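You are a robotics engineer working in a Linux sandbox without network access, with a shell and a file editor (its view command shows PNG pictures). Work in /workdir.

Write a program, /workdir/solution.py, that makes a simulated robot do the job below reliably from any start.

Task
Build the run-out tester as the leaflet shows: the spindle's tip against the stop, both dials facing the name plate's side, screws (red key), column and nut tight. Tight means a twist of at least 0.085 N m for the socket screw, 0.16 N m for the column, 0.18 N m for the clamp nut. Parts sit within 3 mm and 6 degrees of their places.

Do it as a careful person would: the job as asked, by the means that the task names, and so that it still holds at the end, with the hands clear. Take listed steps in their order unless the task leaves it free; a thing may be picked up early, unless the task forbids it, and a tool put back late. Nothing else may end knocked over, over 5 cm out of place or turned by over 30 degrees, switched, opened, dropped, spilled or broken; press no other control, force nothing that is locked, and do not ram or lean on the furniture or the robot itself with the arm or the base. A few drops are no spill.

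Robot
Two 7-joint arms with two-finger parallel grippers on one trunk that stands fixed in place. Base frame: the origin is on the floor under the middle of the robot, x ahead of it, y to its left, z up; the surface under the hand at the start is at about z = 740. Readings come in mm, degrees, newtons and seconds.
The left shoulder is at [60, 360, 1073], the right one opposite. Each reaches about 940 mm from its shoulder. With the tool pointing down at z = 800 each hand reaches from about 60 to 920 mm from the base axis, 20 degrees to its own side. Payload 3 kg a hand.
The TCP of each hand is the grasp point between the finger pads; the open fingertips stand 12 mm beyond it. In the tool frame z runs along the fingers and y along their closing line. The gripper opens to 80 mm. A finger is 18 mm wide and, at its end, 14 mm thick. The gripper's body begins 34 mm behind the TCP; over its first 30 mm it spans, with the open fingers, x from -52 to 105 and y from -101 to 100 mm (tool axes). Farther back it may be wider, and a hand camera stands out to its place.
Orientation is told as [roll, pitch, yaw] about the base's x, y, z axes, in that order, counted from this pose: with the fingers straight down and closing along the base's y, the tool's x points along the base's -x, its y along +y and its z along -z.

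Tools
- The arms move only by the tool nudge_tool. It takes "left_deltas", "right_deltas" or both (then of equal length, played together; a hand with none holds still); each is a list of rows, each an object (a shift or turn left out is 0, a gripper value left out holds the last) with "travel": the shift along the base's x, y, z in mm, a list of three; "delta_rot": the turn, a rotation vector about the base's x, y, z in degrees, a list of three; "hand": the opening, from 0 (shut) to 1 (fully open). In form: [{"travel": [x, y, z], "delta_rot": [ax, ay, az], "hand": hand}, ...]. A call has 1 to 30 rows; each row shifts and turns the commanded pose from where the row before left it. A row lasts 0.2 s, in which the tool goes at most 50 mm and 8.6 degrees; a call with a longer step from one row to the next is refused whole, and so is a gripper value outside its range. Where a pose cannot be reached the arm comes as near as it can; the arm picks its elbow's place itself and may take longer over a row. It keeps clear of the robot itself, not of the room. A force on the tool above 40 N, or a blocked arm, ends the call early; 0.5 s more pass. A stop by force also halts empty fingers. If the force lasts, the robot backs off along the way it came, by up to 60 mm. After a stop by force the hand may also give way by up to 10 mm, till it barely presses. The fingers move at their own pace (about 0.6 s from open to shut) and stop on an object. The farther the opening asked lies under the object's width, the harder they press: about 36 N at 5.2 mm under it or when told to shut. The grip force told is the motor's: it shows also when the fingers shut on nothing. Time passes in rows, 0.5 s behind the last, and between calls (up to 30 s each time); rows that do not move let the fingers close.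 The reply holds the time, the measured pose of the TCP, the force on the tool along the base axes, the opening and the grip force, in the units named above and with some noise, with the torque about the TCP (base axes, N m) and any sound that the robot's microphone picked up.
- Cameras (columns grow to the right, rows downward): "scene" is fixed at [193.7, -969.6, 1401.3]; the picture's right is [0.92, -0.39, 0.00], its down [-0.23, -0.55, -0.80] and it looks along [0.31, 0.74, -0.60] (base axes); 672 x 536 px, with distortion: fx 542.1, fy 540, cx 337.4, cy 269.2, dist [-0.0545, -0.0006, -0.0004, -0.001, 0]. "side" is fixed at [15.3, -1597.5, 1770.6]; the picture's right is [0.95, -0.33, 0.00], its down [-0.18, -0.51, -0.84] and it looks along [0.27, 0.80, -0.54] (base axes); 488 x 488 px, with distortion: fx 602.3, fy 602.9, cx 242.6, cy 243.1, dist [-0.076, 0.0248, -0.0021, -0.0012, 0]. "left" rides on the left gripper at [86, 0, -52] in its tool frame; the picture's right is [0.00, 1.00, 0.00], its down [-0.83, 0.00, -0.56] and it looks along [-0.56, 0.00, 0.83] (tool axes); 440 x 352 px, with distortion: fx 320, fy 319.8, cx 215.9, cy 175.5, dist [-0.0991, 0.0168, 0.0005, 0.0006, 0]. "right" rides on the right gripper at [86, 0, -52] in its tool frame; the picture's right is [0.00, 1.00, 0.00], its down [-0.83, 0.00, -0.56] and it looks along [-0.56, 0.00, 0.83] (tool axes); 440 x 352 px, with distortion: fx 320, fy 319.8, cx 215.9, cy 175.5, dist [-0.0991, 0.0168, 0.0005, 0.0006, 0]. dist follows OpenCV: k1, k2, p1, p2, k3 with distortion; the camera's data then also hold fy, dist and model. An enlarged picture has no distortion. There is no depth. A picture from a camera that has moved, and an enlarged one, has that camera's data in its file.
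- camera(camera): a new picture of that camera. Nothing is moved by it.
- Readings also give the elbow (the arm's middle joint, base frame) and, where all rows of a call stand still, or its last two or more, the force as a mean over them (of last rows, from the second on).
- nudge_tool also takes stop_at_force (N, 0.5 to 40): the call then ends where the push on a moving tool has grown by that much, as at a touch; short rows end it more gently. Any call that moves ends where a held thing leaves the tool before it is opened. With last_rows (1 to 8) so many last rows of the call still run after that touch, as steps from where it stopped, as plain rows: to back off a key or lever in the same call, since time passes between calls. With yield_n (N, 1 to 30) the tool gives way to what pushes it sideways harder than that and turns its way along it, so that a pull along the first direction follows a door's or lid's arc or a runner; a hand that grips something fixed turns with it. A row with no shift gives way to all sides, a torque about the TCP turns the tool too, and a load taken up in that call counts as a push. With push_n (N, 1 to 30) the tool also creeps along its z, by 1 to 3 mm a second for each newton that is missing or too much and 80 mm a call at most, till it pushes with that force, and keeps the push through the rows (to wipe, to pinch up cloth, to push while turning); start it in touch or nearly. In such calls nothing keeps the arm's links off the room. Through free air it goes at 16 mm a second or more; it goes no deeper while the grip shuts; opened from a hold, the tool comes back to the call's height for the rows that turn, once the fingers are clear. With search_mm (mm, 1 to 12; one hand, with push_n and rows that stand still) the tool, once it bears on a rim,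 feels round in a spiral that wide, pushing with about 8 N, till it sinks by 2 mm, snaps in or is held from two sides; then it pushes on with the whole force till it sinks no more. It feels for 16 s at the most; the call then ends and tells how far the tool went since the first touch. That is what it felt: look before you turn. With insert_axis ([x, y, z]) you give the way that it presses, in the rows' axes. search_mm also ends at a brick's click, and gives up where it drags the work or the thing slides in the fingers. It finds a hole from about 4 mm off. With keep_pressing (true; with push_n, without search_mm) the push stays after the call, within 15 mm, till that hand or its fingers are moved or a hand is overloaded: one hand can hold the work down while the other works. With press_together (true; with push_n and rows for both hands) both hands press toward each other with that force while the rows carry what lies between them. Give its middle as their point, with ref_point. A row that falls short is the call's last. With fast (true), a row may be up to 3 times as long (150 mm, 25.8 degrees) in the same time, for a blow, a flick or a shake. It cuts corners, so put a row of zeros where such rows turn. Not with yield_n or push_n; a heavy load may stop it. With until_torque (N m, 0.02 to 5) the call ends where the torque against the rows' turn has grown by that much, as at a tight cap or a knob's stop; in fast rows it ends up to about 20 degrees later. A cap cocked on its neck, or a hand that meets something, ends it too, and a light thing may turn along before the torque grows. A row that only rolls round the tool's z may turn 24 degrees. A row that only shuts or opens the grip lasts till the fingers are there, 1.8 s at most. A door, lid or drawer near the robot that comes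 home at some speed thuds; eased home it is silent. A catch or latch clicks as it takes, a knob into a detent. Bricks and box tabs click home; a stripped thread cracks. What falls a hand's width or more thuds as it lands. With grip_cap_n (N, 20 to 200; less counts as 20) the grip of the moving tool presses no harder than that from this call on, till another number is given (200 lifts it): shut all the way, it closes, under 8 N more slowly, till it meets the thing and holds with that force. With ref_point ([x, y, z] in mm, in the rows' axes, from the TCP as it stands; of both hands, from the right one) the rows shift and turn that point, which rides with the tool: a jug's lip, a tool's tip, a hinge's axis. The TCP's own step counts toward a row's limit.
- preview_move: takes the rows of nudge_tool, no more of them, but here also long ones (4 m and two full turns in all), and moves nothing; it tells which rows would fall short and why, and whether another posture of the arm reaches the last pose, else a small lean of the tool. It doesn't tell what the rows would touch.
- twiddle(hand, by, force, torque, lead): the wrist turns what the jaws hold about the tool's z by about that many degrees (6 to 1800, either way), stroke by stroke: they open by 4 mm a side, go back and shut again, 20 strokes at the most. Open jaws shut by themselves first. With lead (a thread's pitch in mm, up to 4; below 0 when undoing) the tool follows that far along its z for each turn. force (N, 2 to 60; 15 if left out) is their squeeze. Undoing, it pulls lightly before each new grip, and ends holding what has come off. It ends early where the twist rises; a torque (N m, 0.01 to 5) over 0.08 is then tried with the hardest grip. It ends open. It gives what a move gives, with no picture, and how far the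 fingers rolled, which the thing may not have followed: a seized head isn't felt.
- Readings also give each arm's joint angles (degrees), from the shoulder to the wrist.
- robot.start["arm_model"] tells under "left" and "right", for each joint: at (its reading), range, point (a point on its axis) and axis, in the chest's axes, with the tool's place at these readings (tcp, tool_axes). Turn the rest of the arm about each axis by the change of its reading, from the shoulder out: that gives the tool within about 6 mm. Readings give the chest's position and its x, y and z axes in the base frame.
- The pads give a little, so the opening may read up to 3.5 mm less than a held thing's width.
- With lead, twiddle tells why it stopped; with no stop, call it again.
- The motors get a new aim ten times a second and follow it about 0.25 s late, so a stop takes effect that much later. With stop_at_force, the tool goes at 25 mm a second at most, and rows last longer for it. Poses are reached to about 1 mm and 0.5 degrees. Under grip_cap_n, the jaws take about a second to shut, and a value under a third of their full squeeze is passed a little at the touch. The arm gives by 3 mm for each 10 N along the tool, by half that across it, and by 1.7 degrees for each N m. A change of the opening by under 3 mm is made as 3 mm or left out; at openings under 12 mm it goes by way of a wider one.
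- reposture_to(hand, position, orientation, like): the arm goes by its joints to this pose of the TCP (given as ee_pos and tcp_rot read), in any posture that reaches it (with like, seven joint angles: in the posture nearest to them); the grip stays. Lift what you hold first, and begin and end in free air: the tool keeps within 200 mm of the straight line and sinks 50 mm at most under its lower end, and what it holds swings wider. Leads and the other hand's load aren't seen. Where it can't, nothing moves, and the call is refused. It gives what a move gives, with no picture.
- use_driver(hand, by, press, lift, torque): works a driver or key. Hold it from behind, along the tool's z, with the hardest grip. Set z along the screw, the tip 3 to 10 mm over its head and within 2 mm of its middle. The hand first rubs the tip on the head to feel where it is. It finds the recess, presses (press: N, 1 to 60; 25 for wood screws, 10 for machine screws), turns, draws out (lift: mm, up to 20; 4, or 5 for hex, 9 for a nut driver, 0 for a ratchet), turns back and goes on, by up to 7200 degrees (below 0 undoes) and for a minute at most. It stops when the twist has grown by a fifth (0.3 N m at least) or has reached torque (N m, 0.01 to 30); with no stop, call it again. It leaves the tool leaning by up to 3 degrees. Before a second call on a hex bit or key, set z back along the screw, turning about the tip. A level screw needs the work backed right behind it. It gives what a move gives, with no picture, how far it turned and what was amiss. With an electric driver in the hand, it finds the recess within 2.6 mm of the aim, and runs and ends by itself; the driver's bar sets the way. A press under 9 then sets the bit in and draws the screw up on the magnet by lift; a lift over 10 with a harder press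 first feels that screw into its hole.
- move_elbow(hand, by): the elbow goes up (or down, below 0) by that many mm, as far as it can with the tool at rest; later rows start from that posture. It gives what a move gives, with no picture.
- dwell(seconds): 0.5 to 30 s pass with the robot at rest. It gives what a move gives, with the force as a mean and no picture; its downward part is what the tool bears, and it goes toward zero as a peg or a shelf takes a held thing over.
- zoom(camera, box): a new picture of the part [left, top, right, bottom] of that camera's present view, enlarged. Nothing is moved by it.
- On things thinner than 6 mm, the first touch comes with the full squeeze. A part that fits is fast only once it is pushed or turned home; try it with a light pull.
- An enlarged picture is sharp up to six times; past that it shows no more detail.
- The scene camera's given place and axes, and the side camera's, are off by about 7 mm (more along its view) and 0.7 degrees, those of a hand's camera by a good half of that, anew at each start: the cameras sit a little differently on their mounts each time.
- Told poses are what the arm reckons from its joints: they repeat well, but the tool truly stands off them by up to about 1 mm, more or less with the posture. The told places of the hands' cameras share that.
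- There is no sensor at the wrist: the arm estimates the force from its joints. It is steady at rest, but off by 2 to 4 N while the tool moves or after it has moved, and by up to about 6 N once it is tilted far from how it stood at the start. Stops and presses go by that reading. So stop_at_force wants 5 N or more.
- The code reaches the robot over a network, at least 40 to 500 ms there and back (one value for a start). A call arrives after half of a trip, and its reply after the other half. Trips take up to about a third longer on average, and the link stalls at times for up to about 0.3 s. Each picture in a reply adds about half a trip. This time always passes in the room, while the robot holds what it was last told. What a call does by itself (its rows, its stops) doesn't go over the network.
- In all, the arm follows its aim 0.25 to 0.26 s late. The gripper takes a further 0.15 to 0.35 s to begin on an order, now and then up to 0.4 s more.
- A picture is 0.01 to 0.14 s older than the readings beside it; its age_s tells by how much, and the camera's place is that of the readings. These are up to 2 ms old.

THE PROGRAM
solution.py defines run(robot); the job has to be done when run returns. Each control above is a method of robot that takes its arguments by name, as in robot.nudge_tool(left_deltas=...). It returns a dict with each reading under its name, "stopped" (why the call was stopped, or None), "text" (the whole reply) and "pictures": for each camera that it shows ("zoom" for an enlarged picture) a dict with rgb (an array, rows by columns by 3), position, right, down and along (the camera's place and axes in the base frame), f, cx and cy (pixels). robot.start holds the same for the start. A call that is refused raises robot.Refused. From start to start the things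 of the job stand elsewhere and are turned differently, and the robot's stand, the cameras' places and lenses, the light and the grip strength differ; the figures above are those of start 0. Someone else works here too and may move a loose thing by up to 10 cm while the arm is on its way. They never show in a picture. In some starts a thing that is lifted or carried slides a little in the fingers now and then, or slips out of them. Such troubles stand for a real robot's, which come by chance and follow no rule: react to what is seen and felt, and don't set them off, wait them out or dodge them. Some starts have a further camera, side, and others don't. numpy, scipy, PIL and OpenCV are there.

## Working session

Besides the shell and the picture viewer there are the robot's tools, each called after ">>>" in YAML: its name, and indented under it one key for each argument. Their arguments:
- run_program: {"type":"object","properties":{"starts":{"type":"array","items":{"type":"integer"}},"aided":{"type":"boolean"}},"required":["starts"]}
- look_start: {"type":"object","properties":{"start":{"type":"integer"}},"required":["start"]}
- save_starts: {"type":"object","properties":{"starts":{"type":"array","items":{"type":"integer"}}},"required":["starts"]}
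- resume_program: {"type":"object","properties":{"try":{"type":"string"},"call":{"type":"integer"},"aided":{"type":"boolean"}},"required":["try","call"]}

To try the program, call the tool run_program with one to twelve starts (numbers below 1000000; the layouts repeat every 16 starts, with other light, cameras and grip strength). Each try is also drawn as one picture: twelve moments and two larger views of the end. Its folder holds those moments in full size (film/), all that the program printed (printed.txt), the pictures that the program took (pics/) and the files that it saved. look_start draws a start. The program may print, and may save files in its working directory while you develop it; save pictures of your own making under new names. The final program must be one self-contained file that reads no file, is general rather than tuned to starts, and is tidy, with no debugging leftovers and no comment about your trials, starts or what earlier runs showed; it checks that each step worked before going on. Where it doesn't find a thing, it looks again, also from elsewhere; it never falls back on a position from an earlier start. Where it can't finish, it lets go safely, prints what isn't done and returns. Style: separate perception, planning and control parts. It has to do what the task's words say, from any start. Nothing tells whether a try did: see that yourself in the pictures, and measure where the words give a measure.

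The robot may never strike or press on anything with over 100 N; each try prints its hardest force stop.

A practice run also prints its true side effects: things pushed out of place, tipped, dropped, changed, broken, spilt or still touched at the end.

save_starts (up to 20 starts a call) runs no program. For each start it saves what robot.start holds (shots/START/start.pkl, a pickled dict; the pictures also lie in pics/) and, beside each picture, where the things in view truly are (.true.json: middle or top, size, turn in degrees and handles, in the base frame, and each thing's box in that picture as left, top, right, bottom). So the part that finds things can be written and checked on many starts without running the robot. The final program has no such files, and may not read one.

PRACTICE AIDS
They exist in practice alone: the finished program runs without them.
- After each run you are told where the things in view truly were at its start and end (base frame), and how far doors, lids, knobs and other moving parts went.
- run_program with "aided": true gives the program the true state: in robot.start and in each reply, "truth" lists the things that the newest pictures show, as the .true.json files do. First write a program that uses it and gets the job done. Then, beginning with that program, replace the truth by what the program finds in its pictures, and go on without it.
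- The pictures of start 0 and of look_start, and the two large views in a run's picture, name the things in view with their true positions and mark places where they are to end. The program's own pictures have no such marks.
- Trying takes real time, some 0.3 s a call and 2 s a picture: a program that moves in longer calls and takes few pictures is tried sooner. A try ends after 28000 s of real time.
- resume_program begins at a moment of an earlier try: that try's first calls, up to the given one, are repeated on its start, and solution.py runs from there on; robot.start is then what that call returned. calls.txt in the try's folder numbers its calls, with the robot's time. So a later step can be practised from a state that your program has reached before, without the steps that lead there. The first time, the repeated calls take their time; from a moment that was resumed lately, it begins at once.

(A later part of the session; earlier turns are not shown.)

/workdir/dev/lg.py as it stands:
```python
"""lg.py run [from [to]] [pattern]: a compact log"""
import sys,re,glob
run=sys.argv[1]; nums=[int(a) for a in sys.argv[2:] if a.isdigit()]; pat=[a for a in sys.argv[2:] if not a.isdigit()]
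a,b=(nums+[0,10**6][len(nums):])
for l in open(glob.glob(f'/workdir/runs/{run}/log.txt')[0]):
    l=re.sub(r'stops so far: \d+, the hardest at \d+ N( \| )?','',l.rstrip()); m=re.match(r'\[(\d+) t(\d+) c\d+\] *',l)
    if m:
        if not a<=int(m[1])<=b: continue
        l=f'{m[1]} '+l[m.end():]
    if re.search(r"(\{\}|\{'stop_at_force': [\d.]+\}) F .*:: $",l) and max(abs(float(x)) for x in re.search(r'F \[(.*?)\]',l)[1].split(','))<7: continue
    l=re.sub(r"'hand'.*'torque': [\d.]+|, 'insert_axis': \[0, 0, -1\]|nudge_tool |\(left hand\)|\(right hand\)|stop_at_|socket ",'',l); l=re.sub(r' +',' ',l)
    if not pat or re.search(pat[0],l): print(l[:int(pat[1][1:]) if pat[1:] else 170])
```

```bash
cd /workdir && python dev/lg.py 038_start85 60 1000 . x190| grep -v "refit\|confirm .* False\|stroke\|enter\|socket\|^[0-9]* 0\.\|offset\|shows .* True" | sed -n 1,135p
```

```text
61 l 5 {'force': 6.0} F [-1.0, -0.1, -0.8] Tz 0.09 w 14.1 z 784.9 yaw 30 :: stopped in row 4 : FORCE;
62 l 19 {'push_n': 9} F [-1.8, 2.2, 5.6] Tz 0.07 w 14.1 z 779.2 yaw 31 ::
63 l 3 {'push_n': 12, 'search_mm': 4} F [-1.3, 2.2, -1.0] Tz 0.08 w 14.1 z 778.9 yaw 31 :: the left tool went since the first touch: [-0.6, -0.5, -0.2] | stopped in row 3 : it sank and bears
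63 lowered [-0.1 -0. 1. ] [ 0. -0.1 0. ] F [-1.3 2.2 -1. ]
67 ===== put vee block 5min
73 confirm vee block True 1.03 None [337.6, 422.0, 767.0] z[0.0, 0.0, 1.0] yaw3
73 plan vee block 2.6 l w30 o42 lean15 c1.4 G[1.0, 0.0, 27.0] | l w30 o42 lean15 c0.4 G[1.0, 0.0, 27.0]
78 sight 1.13 [-0.4 -0. -0.2] 0.2
81 gripped w 30.1 missed [0.5 0.5 0.6] F [-1.2 2.4 -1.9]
82 l 6 {} F [-1.6, 0.3, -1.6] Tz -0.02 w 20.0 z 817.0 yaw 3 :: stopped in row 4 : the held thing left the tool;
83 in_hand 0.14 [0.0, 0.0, -0.0] [0. 0. 0.]
87 ! put the vee block has slipped out
87 ===== put vee block 6min
103 confirm vee block True 0.99 None [337.4, 421.6, 767.0] z[0.0, 0.0, 1.0] yaw3
108 confirm vee block True 1.11 None [337.7, 421.6, 767.0] z[0.0, 0.0, 1.0] yaw3
108 plan vee block 2.6 l w30 o42 lean15 c1.4 G[1.0, 0.0, 27.0] | l w30 o42 lean15 c0.4 G[1.0, 0.0, 27.0]
112 sight 1.12 [-0.5 0.1 -0.3] 0.4
115 gripped w 30.1 missed [-0.4 0.4 0. ] F [1.4 3.1 0. ]
117 in_hand 0.60 [-0.4, 0.1, -0.3] [ 0. -0.2 -0.2]
123 in_hand 0.53 [-0.1, 0.0, 0.3] [ 0.1 0.3 -0.2]
127 l 5 {'force': 6.0} F [0.9, -0.7, -1.4] Tz 0.07 w 30.1 z 789.2 yaw -61 :: stopped in row 5 : FORCE;
128 l 21 {'push_n': 9} F [-2.0, 6.2, 9.5] Tz -0.09 w 30.1 z 787.5 yaw -59 ::
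129 l 3 {'push_n': 12, 'search_mm': 4} F [1.1, 1.3, -1.6] Tz 0.05 w 30.1 z 784.1 yaw -58 :: the left tool went since the first touch: [-0.9, 0.7, -3.3] | stopped in row 3 : it sank and bears
129 lowered [-0.2 1.1 -0.4] [-0.4 -1.8 0.2] F [ 1.1 1.3 -1.6]
133 ===== put screw 8min
138 confirm screw True 1.11 None [523.9, 430.0, 754.1] z[-0.48, -0.87, 0.13] yaw120
138 plan screw 12.6 l w6 o10 lean23 c3.6 G[9.0, 0.0, 3.0] | r w10 o22 lean0 c0.0 G[0.0, 0.0, 28.0] | HO lean58 [540. -90. 860.]
138 aside screw 4.6 l w10 o14 lean7 c2.8 G[6.0, -1.0, 25.0] | l w10 o22 lean7 c0.0 G[6.0, -1.0, 25.0]
143 sight 0.94 [ 0.4 0.5 -0.2] 1.3
146 gripped w 3.2 missed [-0.6 0.3 2.7] F [-0.6 2.5 5.1]
147 l 3 {} F [1.7, 3.1, -0.1] Tz -0.12 w 0.0 z 792.2 yaw -119 :: stopped in row 3 : the held thing left the tool;
147 ! put the screw has slipped out
147 ===== put screw 9min
152 confirm screw True 0.79 None [522.7, 461.6, 754.1] z[0.81, -0.58, 0.13] yaw-134
152 plan screw 8.6 l w6 o18 lean8 c0.5 G[10.0, 0.0, 3.0] | r w10 o22 lean0 c0.0 G[0.0, 0.0, 27.0] | HO lean52 [540. -90. 860.]
156 ! alarm the screw is not where it was
156 ! sight the screw is not where it was
156 ! put the screw is not where it was
163 ===== put screw 10min
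168 confirm screw True 0.95 None [519.5, 442.7, 754.2] z[-0.64, -0.76, 0.13] yaw-54
168 plan screw 15.2 l w10 o17 lean22 c2.4 G[9.0, 0.0, 19.0] | l w10 o22 lean60 c11.1 G[9.0, 0.0, 19.0]
168 aside screw 2.1 l w10 o17 lean8 c0.6 G[-7.0, 3.0, 15.0] | l w10 o22 lean8 c0.0 G[-7.0, 3.0, 15.0]
173 sight 1.27 [-0.2 -0.1 -0.3] 1.7
176 gripped w 8.8 missed [-0.1 -1. 0.8] F [1.3 0.4 1.4]
178 in_hand 0.67 [-0.2, -0.3, -0.3] [0.1 1.4 0.3]
192 confirm screw True 0.97 None [654.6, 369.1, 744.2] z[0.05, -0.99, 0.13] yaw-9
192 plan screw 8.9 l w6 o18 lean8 c0.2 G[10.0, 0.0, 5.0] | r w10 o22 lean0 c0.0 G[0.0, 0.0, 30.0] | HO lean52 [540. -90. 860.]
197 sight 1.11 [ 0.7 -0.7 -0.1] 1.4
200 gripped w 3.4 missed [0.4 0.3 0. ] F [ 1.2 3.1 -0.8]
202 in_hand 0.68 [-0.0, 0.1, -0.1] [-0. 1.5 0.1]
207 in_hand 0.69 [0.0, -0.0, 0.2] [-0. -1.5 -0. ]
210 sight 0.85 [ 0.7 -0.3 0.1] 0.3
213 gripped w 8.6 missed [-0.1 -0.1 0.3] F [ 1.9 -1.7 2.9]
218 in_hand 0.73 [-0.4, -0.0, -1.0] [-0. -0.1 0. ]
223 in_hand 0.52 [-0.3, 0.2, 0.1] [-0.1 0.7 0. ]
226 lowered [-0.7 -0.9 1.1] [ 0. -0.1 -0. ] F [-2.8 -0.4 6.4]
230 ===== put screw 13min
248 confirm screw True 0.83 None [580.0, 473.3, 754.2] z[0.93, 0.33, 0.13] yaw179
248 plan screw 7.4 l w6 o18 lean8 c0.3 G[8.0, 0.0, 3.0] | r w10 o22 lean0 c0.0 G[0.0, 0.0, 27.0] | HO lean52 [540. -90. 860.]
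252 sight 1.00 [ 0.1 -0.4 -0.6] 0.9
255 gripped w 3.5 missed [ 1. -0.8 1.7] F [-0.7 0. 4.5]
257 in_hand 0.16 [-0.0, 0.0, -0.0] [0. 0. 0.]
262 in_hand 0.14 [-0.0, 0.0, -0.0] [0. 0. 0.]
265 sight 0.69 [-0.2 0.1 -0.7] 0.8
268 gripped w 8.8 missed [0.4 0.1 0.1] F [ 3.2 -0.9 1.8]
273 in_hand 0.69 [0.3, 0.1, -0.8] [-0.1 -0.1 0. ]
278 in_hand 0.55 [-0.4, 0.0, 0.4] [0.1 1. 0. ]
281 r 7 {'force': 8.0} F [0.3, 0.6, 1.1] Tz 0.03 w 8.8 z 783.0 yaw 32 :: stopped in row 7 : FORCE;
281 lowered [ 0. -0.5 0.4] [-0. 0. 0.3] F [0.3 0.6 1.1]
285 ===== finish screw 17min
291 confirm key True 0.96 None [352.4, 292.4, 806.0] z[-0.0, -0.0, 1.0] yaw-93
291 plan key 2.4 r w15 o27 lean0 c0.0 G[0.0, 0.0, 108.0] | r w15 o27 lean0 c0.0 G[0.0, 0.0, 108.0]
297 sight 1.00 [-0.5 -0.3 1. ] 0.9
300 gripped w 14.4 missed [ 0.3 0.2 -0.1] F [1.3 0.8 1.5]
302 in_hand 0.62 [0.9, -0.0, 0.7] [ 0.4 -0.7 -0.1]
308 in_hand 0.58 [0.4, 0.0, 0.3] [0.1 0.6 0.3]
311 found [355.7 79.2 777.5] [-0.3 -0.5 -0. ]
313 r 11 {'force': 6.0} F [1.0, -2.1, 2.5] Tz 0.15 w 14.4 z 889.2 yaw 161 :: stopped in row 6 : FORCE;
313 felt [ -0.6 -0.1 110.5] [ 1. -2.1 2.5]
315 move_elbow r 0 {'hand': 'right', 'by': 150} F [1.8, 0.7, -0.6] Tz -0.02 w 14.4 z 905.8 yaw -102 :: right hand out of reach, approached as far as the arm can: row 1
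367 height 0.84 0.51
367 ===== finish screw 23min
373 in_hand 0.57 [1.1, 0.0, 1.0] [ 0.1 -0.7 0. ]
376 found [401.3 4.4 777.9] [-0.4 -0.4 0.1]
378 r 11 {'force': 6.0} F [1.0, -1.6, 0.9] Tz -0.01 w 14.4 z 889.0 yaw -169 :: stopped in row 10 : FORCE;
378 felt [ -2. -0.1 109.9] [ 1. -1.6 0.9]
404 move_elbow r 0 {'hand': 'right', 'by': 150} F [0.6, -0.9, -0.6] Tz -0.01 w 14.4 z 902.0 yaw -120 :: right hand out of reach, approached as far as the arm can: row 1
417 move_elbow r 0 {'hand': 'right', 'by': 150} F [-0.1, -0.9, -0.7] Tz 0.01 w 14.4 z 899.2 yaw -120 :: right hand out of reach, approached as far as the arm can: row 1
424 move_elbow r 0 {'hand': 'right', 'by': 150} F [0.7, 0.6, -0.3] Tz -0.09 w 14.4 z 899.6 yaw -115 :: right hand out of reach, approached as far as the arm can: row 1
434 height 1.33 0.54
434 ===== stow_key 28min
440 in_hand 0.58 [-0.7, 0.1, 0.6] [ 0. -0.1 0.3]
443 r 28 {'force': 8.0} F [-0.3, 0.2, 1.6] Tz -0.05 w 14.4 z 909.9 yaw 88 :: stopped in row 6 : FORCE;
444 r 3 {'push_n': 12, 'search_mm': 4} F [0.9, 0.5, 6.9] Tz -0.11 w 14.4 z 907.5 yaw 87 :: the right tool went since the first touch: [0.1, -0.6, -2.3]
445 r 3 {'push_n': 12, 'search_mm': 4} F [0.9, -1.2, 6.6] Tz 0.07 w 14.4 z 906.0 yaw 89 :: the right tool went since the first touch: [0.2, 0.2, -1.5]
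446 r 3 {'push_n': 12, 'search_mm': 4} F [1.7, 0.0, 7.4] Tz -0.22 w 14.4 z 905.6 yaw 87 :: the right tool went since the first touch: [-0.2, -0.3, -0.3]
447 ! lower the key did not go in
447 ! stow_key the key did not go in
447 ===== stow_key 31min
451 in_hand 0.48 [-1.7, 0.1, -2.0] [-0.7 5.7 -0.1]
455 in_hand 0.68 [0.5, -0.1, 0.2] [0.1 1.8 0. ]
458 lowered [-0.8 0.2 -1.1] [0.1 0.1 0. ] F [ 0.1 -1.9 1.9]
462 ===== put guide rod 32min
469 confirm guide rod True 0.91 None [467.1, 286.2, 800.0] z[0.0, 0.0, 1.0] yaw-93
469 plan guide rod 0.1 l w8 o20 lean0 c0.1 G[0.0, 0.0, 89.0] | l w8 o20 lean0 c0.0 G[0.0, 0.0, 89.0]
473 sight 0.94 [0.1 0.5 0.1] 0.4
476 gripped w 8.0 missed [-0.1 0.2 0.1] F [-1.5 1.9 -1.1]
478 in_hand 0.53 [0.5, 0.0, 0.4] [ 0. -0.1 -0. ]
484 in_hand 0.49 [0.0, 0.1, -0.2] [-0.1 0.6 0. ]
487 l 10 {'force': 8.0} F [1.1, 1.1, -1.8] Tz -0.01 w 8.0 z 850.9 yaw 136 :: stopped in row 6 : FORCE;
488 l 3 {'push_n': 12, 'search_mm': 4} F [-0.4, 0.4, -0.1] Tz 0.08 w 8.0 z 836.7 yaw 136 :: the left tool went since the first touch: [3.9, -1.4, -14.2] | stopped in row 3 : it sank and bear
488 lowered [ 3.6 -1.6 -1.6] [0.3 0.4 0. ] F [-0.4 0.4 -0.1]
492 ===== put end stop 33min
497 confirm end stop True 1.17 None [470.0, 346.7, 782.5] z[0.0, -0.0, 1.0] yaw-88
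497 plan end stop 0.3 l w12 o24 lean0 c0.1 G[0.0, 0.0, 44.0] | l w12 o24 lean0 c0.2 G[0.0, 0.0, 44.0]
501 sight 1.19 [-0.4 0.4 0.2] 1.1
504 gripped w 12.0 missed [-0.5 -0.2 -0. ] F [ 1.8 0.8 -0.2]
506 in_hand 0.60 [-0.4, -0.0, 0.2] [ 0.1 0.5 -0. ]
512 in_hand 0.57 [1.2, -0.0, -0.2] [ 0.2 -0.2 -0. ]
515 l 10 {'force': 8.0} F [0.3, 1.0, -2.3] Tz -0.04 w 12.0 z 804.9 yaw -59 :: stopped in row 4 : FORCE;
516 l 3 {'push_n': 12, 'search_mm': 4} F [1.4, 0.6, -0.5] Tz -0.09 w 12.0 z 792.0 yaw -58 :: the left tool went since the first touch: [-2.3, 1.1, -0.3] | stopped in row 3 : it sank and bear
516 lowered [-1.6 0.8 0.1] [-0.1 -1.4 0.3] F [ 1.4 0.6 -0.5]
520 ===== put spindle 35min
525 confirm spindle True 0.84 None [557.1, 368.1, 770.7] z[-0.04, -1.0, 0.02] yaw-2
525 plan spindle 1.2 l w12 o24 lean1 c0.0 G[3.0, 0.0, 127.0] | l w12 o24 lean0 c0.0 G[3.0, 0.0, 127.0]
529 sight 0.59 [-0.1 0.6 0.1] 0.8
532 gripped w 11.0 missed [-0.2 -0.2 -0.3] F [-0.4 1.4 0.7]
534 in_hand 0.51 [0.0, -0.1, 0.1] [ 0. 0.7 -0.2]
540 in_hand 0.47 [0.1, -0.1, 0.4] [0. 0.5 0.1]
543 l 6 {'force': 8.0} F [-0.7, 1.0, -0.3] Tz -0.09 w 10.9 z 793.8 yaw -58 :: stopped in row 6 : FORCE;
543 lowered [ 0.4 -0. 0.5] [0.2 0.2 0.1] F [-0.7 1. -0.3]
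547 ===== finish spindle 36min
547 pusher ('left', '[449.0, -18.2, 799.7] z[-0.0, -0.0, -1.0] yaw121')
557 ===== put column 36min
563 confirm column True 1.07 None [477.6, -311.2, 807.3] z[0.0, -0.0, 1.0] yaw-90
```

```bash
cd /workdir && python dev/lg.py 038_start85 665 1670 . x190| grep -v "refit\|confirm .* False\|stroke\|enter\|socket\|^[0-9]* 0\.\|offset\|shows .* True" | sed -n 1,135p
```

```text
670 height 1.01 0.43
670 ===== put sleeve 44min
676 confirm sleeve True 0.94 None [436.0, -410.3, 754.0] z[0.07, -1.0, -0.0] yaw4
676 plan sleeve 4.7 r w28 o40 lean0 c0.2 G[3.0, 0.0, 42.0] | l w28 o40 lean0 c0.0 G[0.0, 0.0, 51.0] | HO lean52 [540. -90. 860.]
681 sight 1.09 [-0.3 0.1 -0.3] 0.6
684 gripped w 26.9 missed [-0. 0.7 0.3] F [ 1.2 -0.2 4.1]
686 in_hand 0.11 [0.0, -0.0, -0.0] [0. 0. 0.]
687 l 1 {} F [0.3, 1.4, -0.2] Tz -0.13 w 40.5 z 1263.4 yaw -51 :: stopped in row 1 : the held thing left the tool;
690 ! put the sleeve has slipped out
690 ===== put sleeve 46min
729 confirm sleeve True 0.96 None [443.0, -405.1, 753.8] z[-0.07, 1.0, -0.0] yaw-176
729 plan sleeve 4.7 r w28 o40 lean0 c0.2 G[3.0, 0.0, 42.0] | l w28 o40 lean0 c0.0 G[0.0, 0.0, 51.0] | HO lean52 [540. -90. 860.]
733 sight 1.14 [-0.2 -0.2 -0.4] 0.6
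736 gripped w 26.9 missed [0.1 0.6 0. ] F [ 2.4 -1.4 2.5]
738 in_hand 0.66 [-0.4, 0.1, -0.6] [-0. 1.6 -0.1]
743 in_hand 0.64 [0.0, -0.1, 0.0] [0. 0.2 0. ]
746 sight 0.73 [ 0.4 -0.4 0.4] 1.1
749 gripped w 26.9 missed [-0.1 -0. -0.9] F [0.2 2.7 2.1]
754 in_hand 0.65 [-0.2, -0.0, -0.2] [ 0. 1.1 -0. ]
760 in_hand 0.56 [0.6, -0.0, 0.3] [-0.1 -1.1 0. ]
764 lowered [1.1 0.8 0.3] [-0.2 0.2 0. ] F [2.5 4.3 3.3]
768 ===== put gauge arm 50min
774 confirm gauge arm True 1.29 None [365.5, -177.6, 766.7] z[-0.0, -0.0, 1.0] yaw-180
774 plan gauge arm 1.0 r w32 o44 lean0 c0.7 G[0.0, -34.0, 9.0] | r w32 o44 lean0 c0.1 G[0.0, -34.0, 9.0]
778 sight 1.22 [-0.2 0.2 0.8] 0.3
781 gripped w 31.8 missed [ 0. -0.1 0.2] F [1.7 0.8 1.8]
783 in_hand 0.73 [-0.2, 0.1, -0.3] [-0. -0.7 0.1]
788 in_hand 0.64 [-0.2, -0.2, -0.3] [-0.1 -0.1 -0.1]
791 r 18 {'force': 8.0} F [1.0, -1.6, 0.9] Tz 0.14 w 31.8 z 842.9 yaw -148 :: stopped in row 14 : FORCE;
792 r 3 {'push_n': 12, 'search_mm': 4} F [0.9, -0.5, 2.1] Tz 0.0 w 31.8 z 830.2 yaw -149 :: the right tool went since the first touch: [-0.7, -1.0, -12.6] | stopped in row 3 : it sank and be
792 lowered [-1.2 -1.2 -2.6] [ 0.1 -0.3 -0.3] F [ 0.9 -0.5 2.1]
796 ===== put washer 52min
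801 confirm washer True 1.60 None [489.1, -106.3, 754.0] z[0.0, -0.0, 1.0] yaw-50
801 plan washer 1.1 r w28 o40 lean0 c0.0 G[0.0, 0.0, 12.0] | r w28 o40 lean0 c0.1 G[0.0, 0.0, 12.0]
805 sight 1.35 [ 0.3 0.2 -0.6] 1.1
808 gripped w 27.0 missed [-0.1 -0.5 0.2] F [-0.6 0. 1.2]
810 in_hand 0.67 [-0.4, 0.0, -0.2] [-0.1 -1.4 -0. ]
816 in_hand 0.72 [0.3, 0.6, -0.9] [ 0.1 1.8 -0. ]
819 r 12 {'force': 8.0} F [0.2, -1.7, 6.8] Tz 0.18 w 27.0 z 848.0 yaw -149 ::
819 lowered [0.8 0.8 1.1] [ 0.1 -0. -0. ] F [ 0.2 -1.7 6.8]
823 ===== put clamp nut 53min
830 confirm clamp nut True 0.39 None [304.9, -379.9, 755.5] z[0.07, -0.65, 0.76] yaw-66
843 confirm clamp nut True 0.41 None [304.0, -378.9, 753.6] z[0.04, -0.56, 0.83] yaw36
892 plan clamp nut None
892 aside clamp nut 3.1 r w32 o44 lean22 c1.9 G[4.0, 2.0, 19.0] | r w32 o44 lean21 c0.2 G[4.0, 2.0, 19.0]
897 sight 1.12 [ 0.1 0.2 -1. ] 0.4
900 gripped w 31.0 missed [-0.7 0.2 0.3] F [ 1.7 -0.1 1.1]
902 in_hand 0.68 [0.4, 0.2, -1.2] [-0. -2.4 0. ]
916 confirm clamp nut True 1.10 None [587.5, -15.9, 750.0] z[0.0, 0.0, 1.0] yaw-53
916 plan clamp nut 0.3 r w32 o44 lean0 c0.0 G[0.0, 0.0, 16.0] | r w32 o44 lean0 c0.0 G[0.0, 0.0, 16.0]
920 sight 1.18 [-0.1 1. -1. ] 0.2
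923 gripped w 31.4 missed [ 0.2 0.5 -0.3] F [2. 0.7 1. ]
925 in_hand 0.57 [-0.2, -0.0, -0.0] [ 0. -0.1 -0. ]
926 r 4 {} F [1.8, -0.1, 0.7] Tz -0.08 w 0.0 z 894.6 yaw 15 :: stopped in row 4 : the held thing left the tool;
926 ! follow the right arm did not arrive
926 ! travel the right arm did not arrive
926 ! put the right arm did not arrive
926 ===== put clamp nut 59min
942 confirm clamp nut True 0.64 None [576.6, -65.4, 757.5] z[0.64, -0.77, -0.0] yaw40
942 plan clamp nut 5.6 r w32 o44 lean15 c0.2 G[6.0, 0.0, 11.0] | l w32 o44 lean0 c0.0 G[0.0, 0.0, 21.0] | HO lean58 [540. -90. 860.]
947 sight 0.69 [-0.3 0.9 -0. ] 1.5
950 gripped w 30.2 missed [ 0.2 -0.6 -0.5] F [1.1 0.2 0.9]
952 in_hand 0.36 [0.4, 0.0, 1.5] [-0.2 -0. -0.1]
958 in_hand 0.45 [0.2, -0.0, 0.0] [0. 0.5 0. ]
961 sight 1.14 [ 0.6 1.4 -1.3] 0.9
964 gripped w 30.4 missed [ 0.5 -0. 0.1] F [2. 3.2 2.3]
969 in_hand 0.68 [-0.3, 0.1, -0.0] [ 0. -0.7 0. ]
975 in_hand 0.65 [0.2, -0.2, -1.2] [ 0.1 1.9 -0. ]
978 l 5 {'force': 8.0} F [1.3, -0.4, -0.4] Tz -0.03 w 30.4 z 872.7 yaw -163 :: stopped in row 5 : FORCE;
979 l 3 {'push_n': 12, 'search_mm': 4} F [11.7, 6.9, 6.1] Tz -0.03 w 30.4 z 872.4 yaw -165 :: the left tool went since the first touch: [0.0, 0.0, -0.3]
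979 lowered [ 0.7 -0.1 1.3] [ 0.5 0.7 -1.2] F [11.7 6.9 6.1]
984 ===== finish clamp nut 64min
996 height 8.23 0.58
1144 height 0.69 0.57
1147 ===== put dial 81min
1147 ! travel no clear way was found
1154 confirm dial True 1.10 None [426.8, -274.2, 759.1] z[0.36, 0.93, 0.0] yaw-21
1154 plan dial 5.1 r w8 o20 lean0 c0.5 G[0.0, -3.0, -37.0] | l w18 o30 lean0 c0.0 G[0.0, 0.0, 12.0] | HO lean52 [540. -90. 860.]
1158 sight 1.12 [ 0. -0.4 -1.2] 1.0
1160 r 6 {'force': 10.0} F [1.2, -0.3, 0.3] Tz -0.08 w 20.3 z 762.3 yaw 69 :: stopped in row 6 : the force on the tool passed its limit at 40 N (the readings are from after the stop);
1161 gripped w 6.7 missed [-0. 0.4 0.4] F [ 1. -0.2 0.3]
1163 in_hand 0.20 [0.0, 0.0, 0.0] [0. 0. 0.]
1168 in_hand 0.20 [0.0, 0.0, 0.0] [0. 0. 0.]
1171 sight 0.35 [0.5 0.7 0.4] 2.2
1174 gripped w 17.9 missed [ 0.1 0. -0.4] F [1.3 2.9 1.4]
1179 in_hand 0.47 [0.0, 0.2, -1.3] [ 0.1 0.6 -0.1]
1185 in_hand 0.45 [-0.5, 0.1, 0.6] [0.6 0.2 0.1]
1188 lowered [ 0.2 -0.1 0.2] [0. 0.2 0.3] F [-0.5 1.5 1.9]
1192 ===== put dial 83min
1198 confirm dial True 1.25 None [537.2, -349.7, 759.1] z[0.42, -0.91, -0.0] yaw-155
1198 plan dial 7.0 r w41 o53 lean0 c0.0 G[-2.0, -8.0, -4.0] | l w18 o30 lean15 c0.4 G[-2.0, 0.0, 15.0] | HO lean52 [480. 180. 900.]
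1202 sight 1.15 [ 0.3 -0.2 -0.4] 0.8
1205 gripped w 41.0 missed [ 0.1 -0.3 -0.3] F [ 2.2 -0.8 2.1]
1207 in_hand 0.68 [-0.2, 0.1, -0.5] [-0.1 0.4 0.2]
1210 reposture_to r 0 {} F [2.8, 0.7, 1.9] Tz 0.07 w 0.0 z 943.6 yaw 108 :: heard: thud, thud | stopped : the held thing left the tool;
1210 ! travel the right arm did not arrive (stopped : the held thing left the tool; the commanded pose is now the measured one)
1210 ! put the right arm did not arrive (stopped : the held thing left the tool; the commanded pose is now the measured one)
1210 ===== put dial 84min
1551 ! put the dial was not found
1557 ===== put dial 105min
1669 end MB 513 grip 27.9 base [425.6, 64.8, 760.8] z[0.0, -0.0, 1.0] yaw-59
```

```bash
cd /workdir && cat > /tmp/mo.py <<'E'
import cv2,glob,numpy as np
ims=[]
for n in range(16):
    f=sorted(glob.glob(f'/workdir/shots/{n}/pics/*scene.png'))[0]; im=cv2.imread(f); im=cv2.resize(im,(400,320)); cv2.putText(im,str(n),(4,18),0,0.7,(0,255,255),2); ims.append(im)
cv2.imwrite('/tmp/m.png',np.vstack([np.hstack(ims[i:i+4]) for i in range(0,16,4)]))
E
python /tmp/mo.py
```

```text
(no output)
```

View /tmp/m.png

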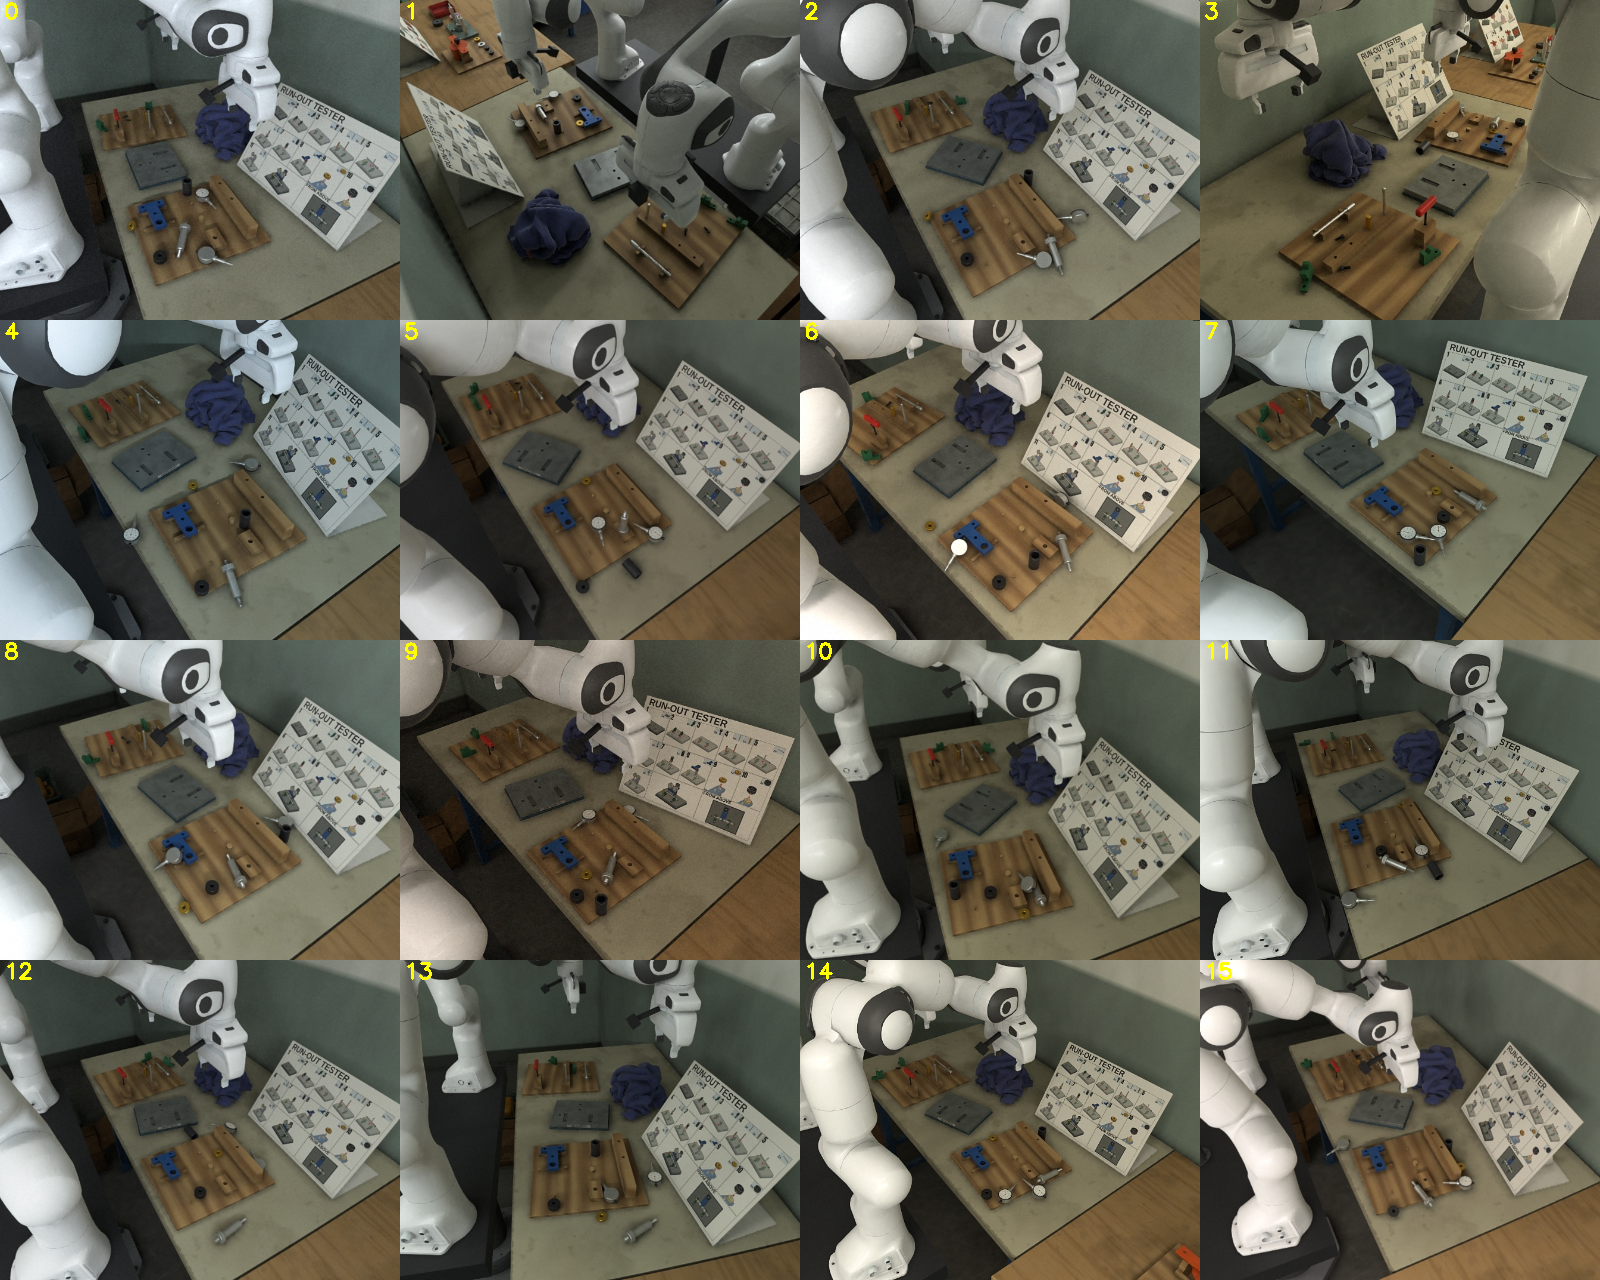

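```bash
cd /workdir && python dev/lg.py 038_start91 225 600 . x190| grep -v "refit\|confirm .* False\|^[0-9]* 0\.\|offset\|shows .* True\|move_elbow" | sed -n 1,200p | grep -v "enter True\|key_stroke False" | head -60;  python dev/lg.py 038_start91 1118 1340 . x190| grep -v "refit\|offset\|shows .* True"
```

```text
226 r 8 {'force': 8.0} F [2.8, 0.1, 1.7] Tz 0.04 w 8.7 z 785.9 yaw 107 :: stopped in row 8 : FORCE;
226 lowered [ 0.1 -0.4 0.7] [-0. 0.2 -0. ] F [2.8 0.1 1.7]
230 ===== finish screw 14min
237 confirm key True 0.99 None [319.9, 270.8, 806.0] z[0.0, 0.0, 1.0] yaw-89
237 plan key 2.2 r w15 o27 lean0 c0.0 G[0.0, 0.0, 108.0] | r w15 o27 lean0 c0.0 G[0.0, 0.0, 108.0]
243 sight 1.04 [-0.6 -0. 0.9] 0.4
246 gripped w 14.5 missed [0.2 0.7 0.2] F [1.7 1.4 1.9]
248 in_hand 0.58 [1.3, 0.2, 0.6] [-0.6 -0.5 0. ]
254 in_hand 0.58 [0.1, -0.1, 0.1] [ 0.1 -0.2 0.2]
257 found [476.7 108.6 777.6] [ 0.5 -0.2 -0.1]
259 r 11 {'force': 6.0} F [2.8, 0.1, 0.9] Tz 0.03 w 14.5 z 886.5 yaw -109 :: stopped in row 9 : FORCE;
259 felt [ 1.2 1.2 107.7] [2.8 0.1 0.9]
280 r 6 {} F [1.2, -0.7, 7.7] Tz 0.02 w 14.2 z 890.4 yaw -174 :: 
281 r 5 {} F [1.9, 0.0, 22.9] Tz 0.09 w 14.2 z 890.4 yaw -174 :: 
281 enter False (0, 0) z775.5 q7 -134.1 [2.4 2.5 7.2] F [ 1.9 0. 22.9]
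284 r 1 {} F [-0.3, -0.1, 8.7] Tz 0.07 w 14.2 z 890.2 yaw -117 :: 
285 r 5 {} F [1.6, 1.4, 24.5] Tz 0.08 w 14.2 z 889.6 yaw -116 :: 
285 enter False (0, 0) z774.9 q7 -187.9 [3. 3. 7.] F [ 1.6 1.4 24.5]
289 r 5 {} F [1.4, 1.9, 21.9] Tz 0.0 w 14.2 z 889.5 yaw -108 :: 
289 enter False (0, 0) z775.3 q7 -195.6 [1.3 2.3 6.6] F [ 1.4 1.9 21.9]
332 r 16 {} F [1.2, 0.9, 0.4] Tz -0.05 w 0.0 z 899.2 yaw 144 :: stopped in row 13 : the held thing left the tool;
333 r 5 {'force': 12.0} F [2.0, 0.5, -0.6] Tz -0.06 w 0.0 z 917.6 yaw 144 :: heard: thud | 
333 ! finish the key has slipped out
337 ===== finish screw 22min
353 confirm key True 0.92 None [453.2, -11.6, 770.3] z[0.95, 0.3, 0.01] yaw-72
353 plan key 6.0 r w5 o17 lean3 c0.0 G[0.0, -6.0, 70.0] | l w15 o27 lean0 c0.0 G[0.0, 0.0, 108.0] | HO lean52 [540. -90. 860.]
358 sight 0.88 [-0.2 -0. 0.9] 2.2
361 gripped w 4.1 missed [-0.2 0.3 0.2] F [1.9 0.9 0.9]
363 in_hand 0.60 [-0.7, 0.2, 0.3] [-0. -1.9 0.3]
368 in_hand 0.65 [-0.6, 0.0, -0.1] [0. 1.1 0.1]
371 sight 0.70 [0.1 1.8 1.1] 0.9
374 gripped w 14.5 missed [0.3 0.2 0.2] F [-1.9 0.7 -0.9]
379 in_hand 0.54 [0.3, -0.1, 0.5] [ 1. -0.7 0.1]
385 in_hand 0.53 [-0.8, -0.0, 1.0] [0.2 0.4 0.1]
388 found [476.8 108.8 775.8] [-0.2 -0.1 -2.5]
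390 l 11 {'force': 6.0} F [0.0, -0.1, -1.3] Tz 0.05 w 14.5 z 884.3 yaw 79 :: stopped in row 10 : FORCE;
390 felt [ -0.2 -1.6 107.3] [ 0. -0.1 -1.3]
423 key_stroke True [-21. 15. 50. 140. -21. 33. -32.] Tz [np.float64(-0.4), np.float64(0.16), np.float64(0.27), np.float64(0.0)] w 14.5 z 770.1
426 height 0.87 0.53
426 ===== finish screw 28min
432 in_hand 0.55 [0.3, 0.1, 0.8] [-0.2 -1.1 0.2]
435 found [392.5 83.6 778. ] [ 0.1 0.1 -0.5]
437 l 11 {'force': 6.0} F [-0.6, 0.9, 0.6] Tz -0.07 w 14.5 z 886.5 yaw -113 :: stopped in row 8 : FORCE;
437 felt [ 0.3 0. 107.3] [-0.6 0.9 0.6]
468 l 4 {} F [-0.7, 0.7, 12.3] Tz -0.06 w 14.5 z 882.2 yaw 4 :: 
475 l 3 {} F [0.0, 2.5, 10.6] Tz -0.04 w 14.5 z 883.8 yaw 69 :: 
475 enter False (0, 0) z774.1 q7 111.2 [ 1.6 -0.8 2.4] F [ 0. 2.5 10.6]
491 key_stroke True [ -90. -3. 131. 149. 5. 31. -189.] Tz [np.float64(-0.34), np.float64(0.12), np.float64(0.19), np.float64(-0.03)] w 14.5 z 770.8
494 height 0.9 0.43
494 ===== stow_key 33min
494 pass_on None
500 l 8 {'force': 6.0} F [-1.0, -0.4, 1.5] Tz -0.14 w 14.5 z 852.1 yaw 179 :: stopped in row 8 : FORCE;
521 confirm key True 0.89 None [591.7, 66.7, 756.8] z[-0.96, 0.09, 0.25] yaw-94
521 plan key 8.0 l w5 o17 lean15 c0.1 G[0.0, 3.0, 70.0] | r w15 o27 lean0 c0.0 G[0.0, 0.0, 108.0] | HO lean52 [ 540. -180. 860.]
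526 sight 0.55 [-0.7 0.9 -0.7] 2.0
529 gripped w 3.8 missed [0.5 0.3 0.3] F [ 0.2 1.6 -0.2]
531 in_hand 0.20 [0.0, 0.0, -0.0] [0. 0. 0.]
536 in_hand 0.44 [-1.5, 0.1, 0.0] [-0. 1.2 0.1]
539 sight 0.26 [-0.5 0.1 0.3] 1.6
542 gripped w 14.5 missed [-0.1 -0.4 0.1] F [ 1.7 -1.5 2.7]
1118 ===== put dial 86min
1124 confirm dial True 1.13 None [477.1, -297.9, 759.1] z[-0.05, -1.0, -0.0] yaw177
1124 plan dial None
1124 aside dial 6.4 r w41 o53 lean0 c2.2 G[3.0, -8.0, 3.0] | r w41 o53 lean0 c1.0 G[3.0, -8.0, 3.0]
1128 sight 1.27 [-0.9 0.2 0.2] 1.1
1131 gripped w 40.9 missed [-0.3 0.5 0.2] F [1.4 1.5 0.6]
1133 in_hand 0.66 [0.0, 0.0, -0.3] [-0.2 0.3 0.2]
1139 r 8 {'force': 6.0} F [0.6, 0.9, 2.7] Tz -0.03 w 40.9 z 762.3 yaw -53 :: stopped in row 8 : FORCE;
1149 confirm dial True 0.66 None [641.0, 64.4, 753.0] z[-0.99, 0.11, -0.09] yaw83
1149 plan dial 6.4 r w41 o53 lean11 c1.1 G[0.0, -6.0, -2.0] | l w18 o30 lean0 c0.0 G[0.0, 0.0, 12.0] | HO lean58 [540. 180. 860.]
1155 sight 0.51 [-0.3 -0.6 0.1] 1.4
1157 r 6 {'force': 10.0} F [2.3, 1.7, 10.2] Tz 0.16 w 52.8 z 762.5 yaw 173 :: 
1158 ! close_in the dial was missed
1158 ! put the dial was missed
1158 ===== put dial 96min
1165 confirm dial True 0.63 None [255.7, -388.6, 749.1] z[-0.92, 0.39, 0.0] yaw-113
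1165 plan dial 6.8 r w8 o20 lean45 c1.4 G[0.0, 4.0, -41.0] | l w18 o30 lean0 c0.0 G[0.0, 0.0, 12.0] | HO lean68 [ 540. -180. 860.]
1171 sight 1.09 [-0.4 0.4 -1.3] 1.5
1174 gripped w 7.0 missed [-0.4 -0.1 1.4] F [3.2 1.3 4.9]
1176 in_hand 0.63 [-0.0, -0.1, 0.7] [-0.1 -1.6 -0.1]
1180 in_hand 0.65 [0.0, 0.1, -0.3] [ 0.3 -0. -0.1]
1183 sight 0.47 [-0.6 0.3 -1.9] 1.8
1186 gripped w 18.0 missed [-0.6 0.1 0.5] F [-0.1 1.1 -0.4]
1191 in_hand 0.54 [0.2, 0.1, 0.1] [-0.2 0. 0.2]
1197 in_hand 0.37 [-1.1, -0.7, 1.1] [-0.4 1. -0.3]
1200 lowered [ 0.7 -0. 0.6] [-0.3 0.2 0.1] F [0.2 1.9 1.3]
1204 ===== put dial 99min
1209 confirm dial True 1.07 None [640.7, 65.5, 754.2] z[-0.99, 0.02, -0.13] yaw88
1209 plan dial 5.3 l w41 o53 lean8 c0.0 G[0.0, -3.0, -1.0] | r w18 o30 lean0 c0.0 G[0.0, 0.0, 12.0] | HO lean58 [ 480. -180. 860.]
1214 sight 0.68 [-0.5 0.5 -0.5] 0.6
1216 l 6 {'force': 10.0} F [-1.1, 0.9, 0.7] Tz 0.12 w 53.1 z 761.5 yaw 178 :: stopped in row 6 : FORCE;
1217 ! close_in the dial was missed
1217 ! put the dial was missed
1217 ===== put dial 103min
1222 confirm dial True 1.00 None [640.1, 64.9, 754.4] z[-0.99, 0.02, -0.13] yaw88
1222 plan dial 6.4 l w8 o20 lean8 c1.0 G[0.0, -3.0, -37.0] | r w18 o30 lean0 c0.0 G[0.0, 0.0, 5.0] | HO lean52 [ 480. -180. 860.]
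1228 sight 0.67 [ 0.2 -0. -1.1] 0.6
1231 ! close_in the dial was missed
1231 ! put the dial was missed
1237 ===== put dial 106min
1242 confirm dial True 1.02 None [640.5, 64.4, 753.7] z[-0.99, 0.04, -0.12] yaw88
1242 plan dial 6.4 r w8 o20 lean7 c1.0 G[0.0, -3.0, -37.0] | l w18 o30 lean0 c0.0 G[0.0, 0.0, 12.0] | HO lean52 [540. -90. 860.]
1248 sight 0.76 [-0.1 0.2 -0.9] 0.9
1251 ! close_in the dial was missed
1251 ! put the dial was missed
1251 ===== put dial 109min
1256 confirm dial True 1.08 None [639.2, 63.3, 753.7] z[-0.99, 0.04, -0.11] yaw87
1256 plan dial 6.9 l w41 o53 lean8 c1.0 G[-0.0, -3.0, -1.0] | r w18 o30 lean0 c0.0 G[0.0, 0.0, 15.0] | HO lean58 [ 420. -180. 860.]
1261 sight 0.77 [ 0.4 -1.1 -0.6] 0.8
1263 l 6 {'force': 10.0} F [-0.4, 1.8, 1.9] Tz 0.08 w 53.1 z 762.2 yaw 153 :: stopped in row 6 : FORCE;
1264 ! close_in the dial was missed
1264 ! put the dial was missed
1270 ===== put dial 113min
1275 confirm dial True 1.07 None [639.9, 63.9, 753.6] z[-0.99, 0.05, -0.11] yaw87
1275 plan dial 7.3 r w41 o53 lean7 c0.0 G[2.0, -8.0, -4.0] | l w18 o30 lean15 c0.5 G[2.0, 0.0, 15.0] | HO lean52 [ 540. -180. 860.]
1282 sight 1.02 [ 0.2 -0.1 0.5] 0.8
1285 gripped w 40.9 missed [0.2 0.3 0.2] F [1.6 0.2 0.6]
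1287 in_hand 0.65 [0.0, 0.1, -0.1] [ 0. 0.9 -0. ]
1292 in_hand 0.65 [-0.2, -0.3, -0.0] [ 0.2 -0.3 0. ]
1296 sight 0.70 [ 0.1 0.7 -1.3] 0.6
1299 gripped w 17.7 missed [-0.1 -0.2 0.3] F [-2. 1.5 -1.1]
1305 in_hand 0.52 [0.8, 0.1, 0.1] [ 0.1 -0.2 -0. ]
1307 REFUSED reposture_to was refused: it found no way there; nothing moved [ 41. -13. 2. 143. -18. 44. 72.] [array([ 23., 29., 17., 95., 53., 58., -159.]), array([-20., -45., -0., 130., -0.
1309 followed 33
1313 in_hand 0.41 [-0.7, -0.4, 0.9] [-0.5 0.8 0. ]
1316 l 23 {'force': 8.0} F [0.8, -0.3, -0.4] Tz 0.09 w 17.7 z 878.8 yaw 17 :: stopped in row 23 : FORCE;
1316 lowered [-0.3 -0.2 0.5] [ 0.1 -0. 0.2] F [ 0.8 -0.3 -0.4]
1320 ===== inspect 119min
1334 slid_by -1.04
1335 end MB 582 grip 27.6 base [443.8, 44.9, 761.5] z[-0.01, 0.0, 1.0] yaw-163
```

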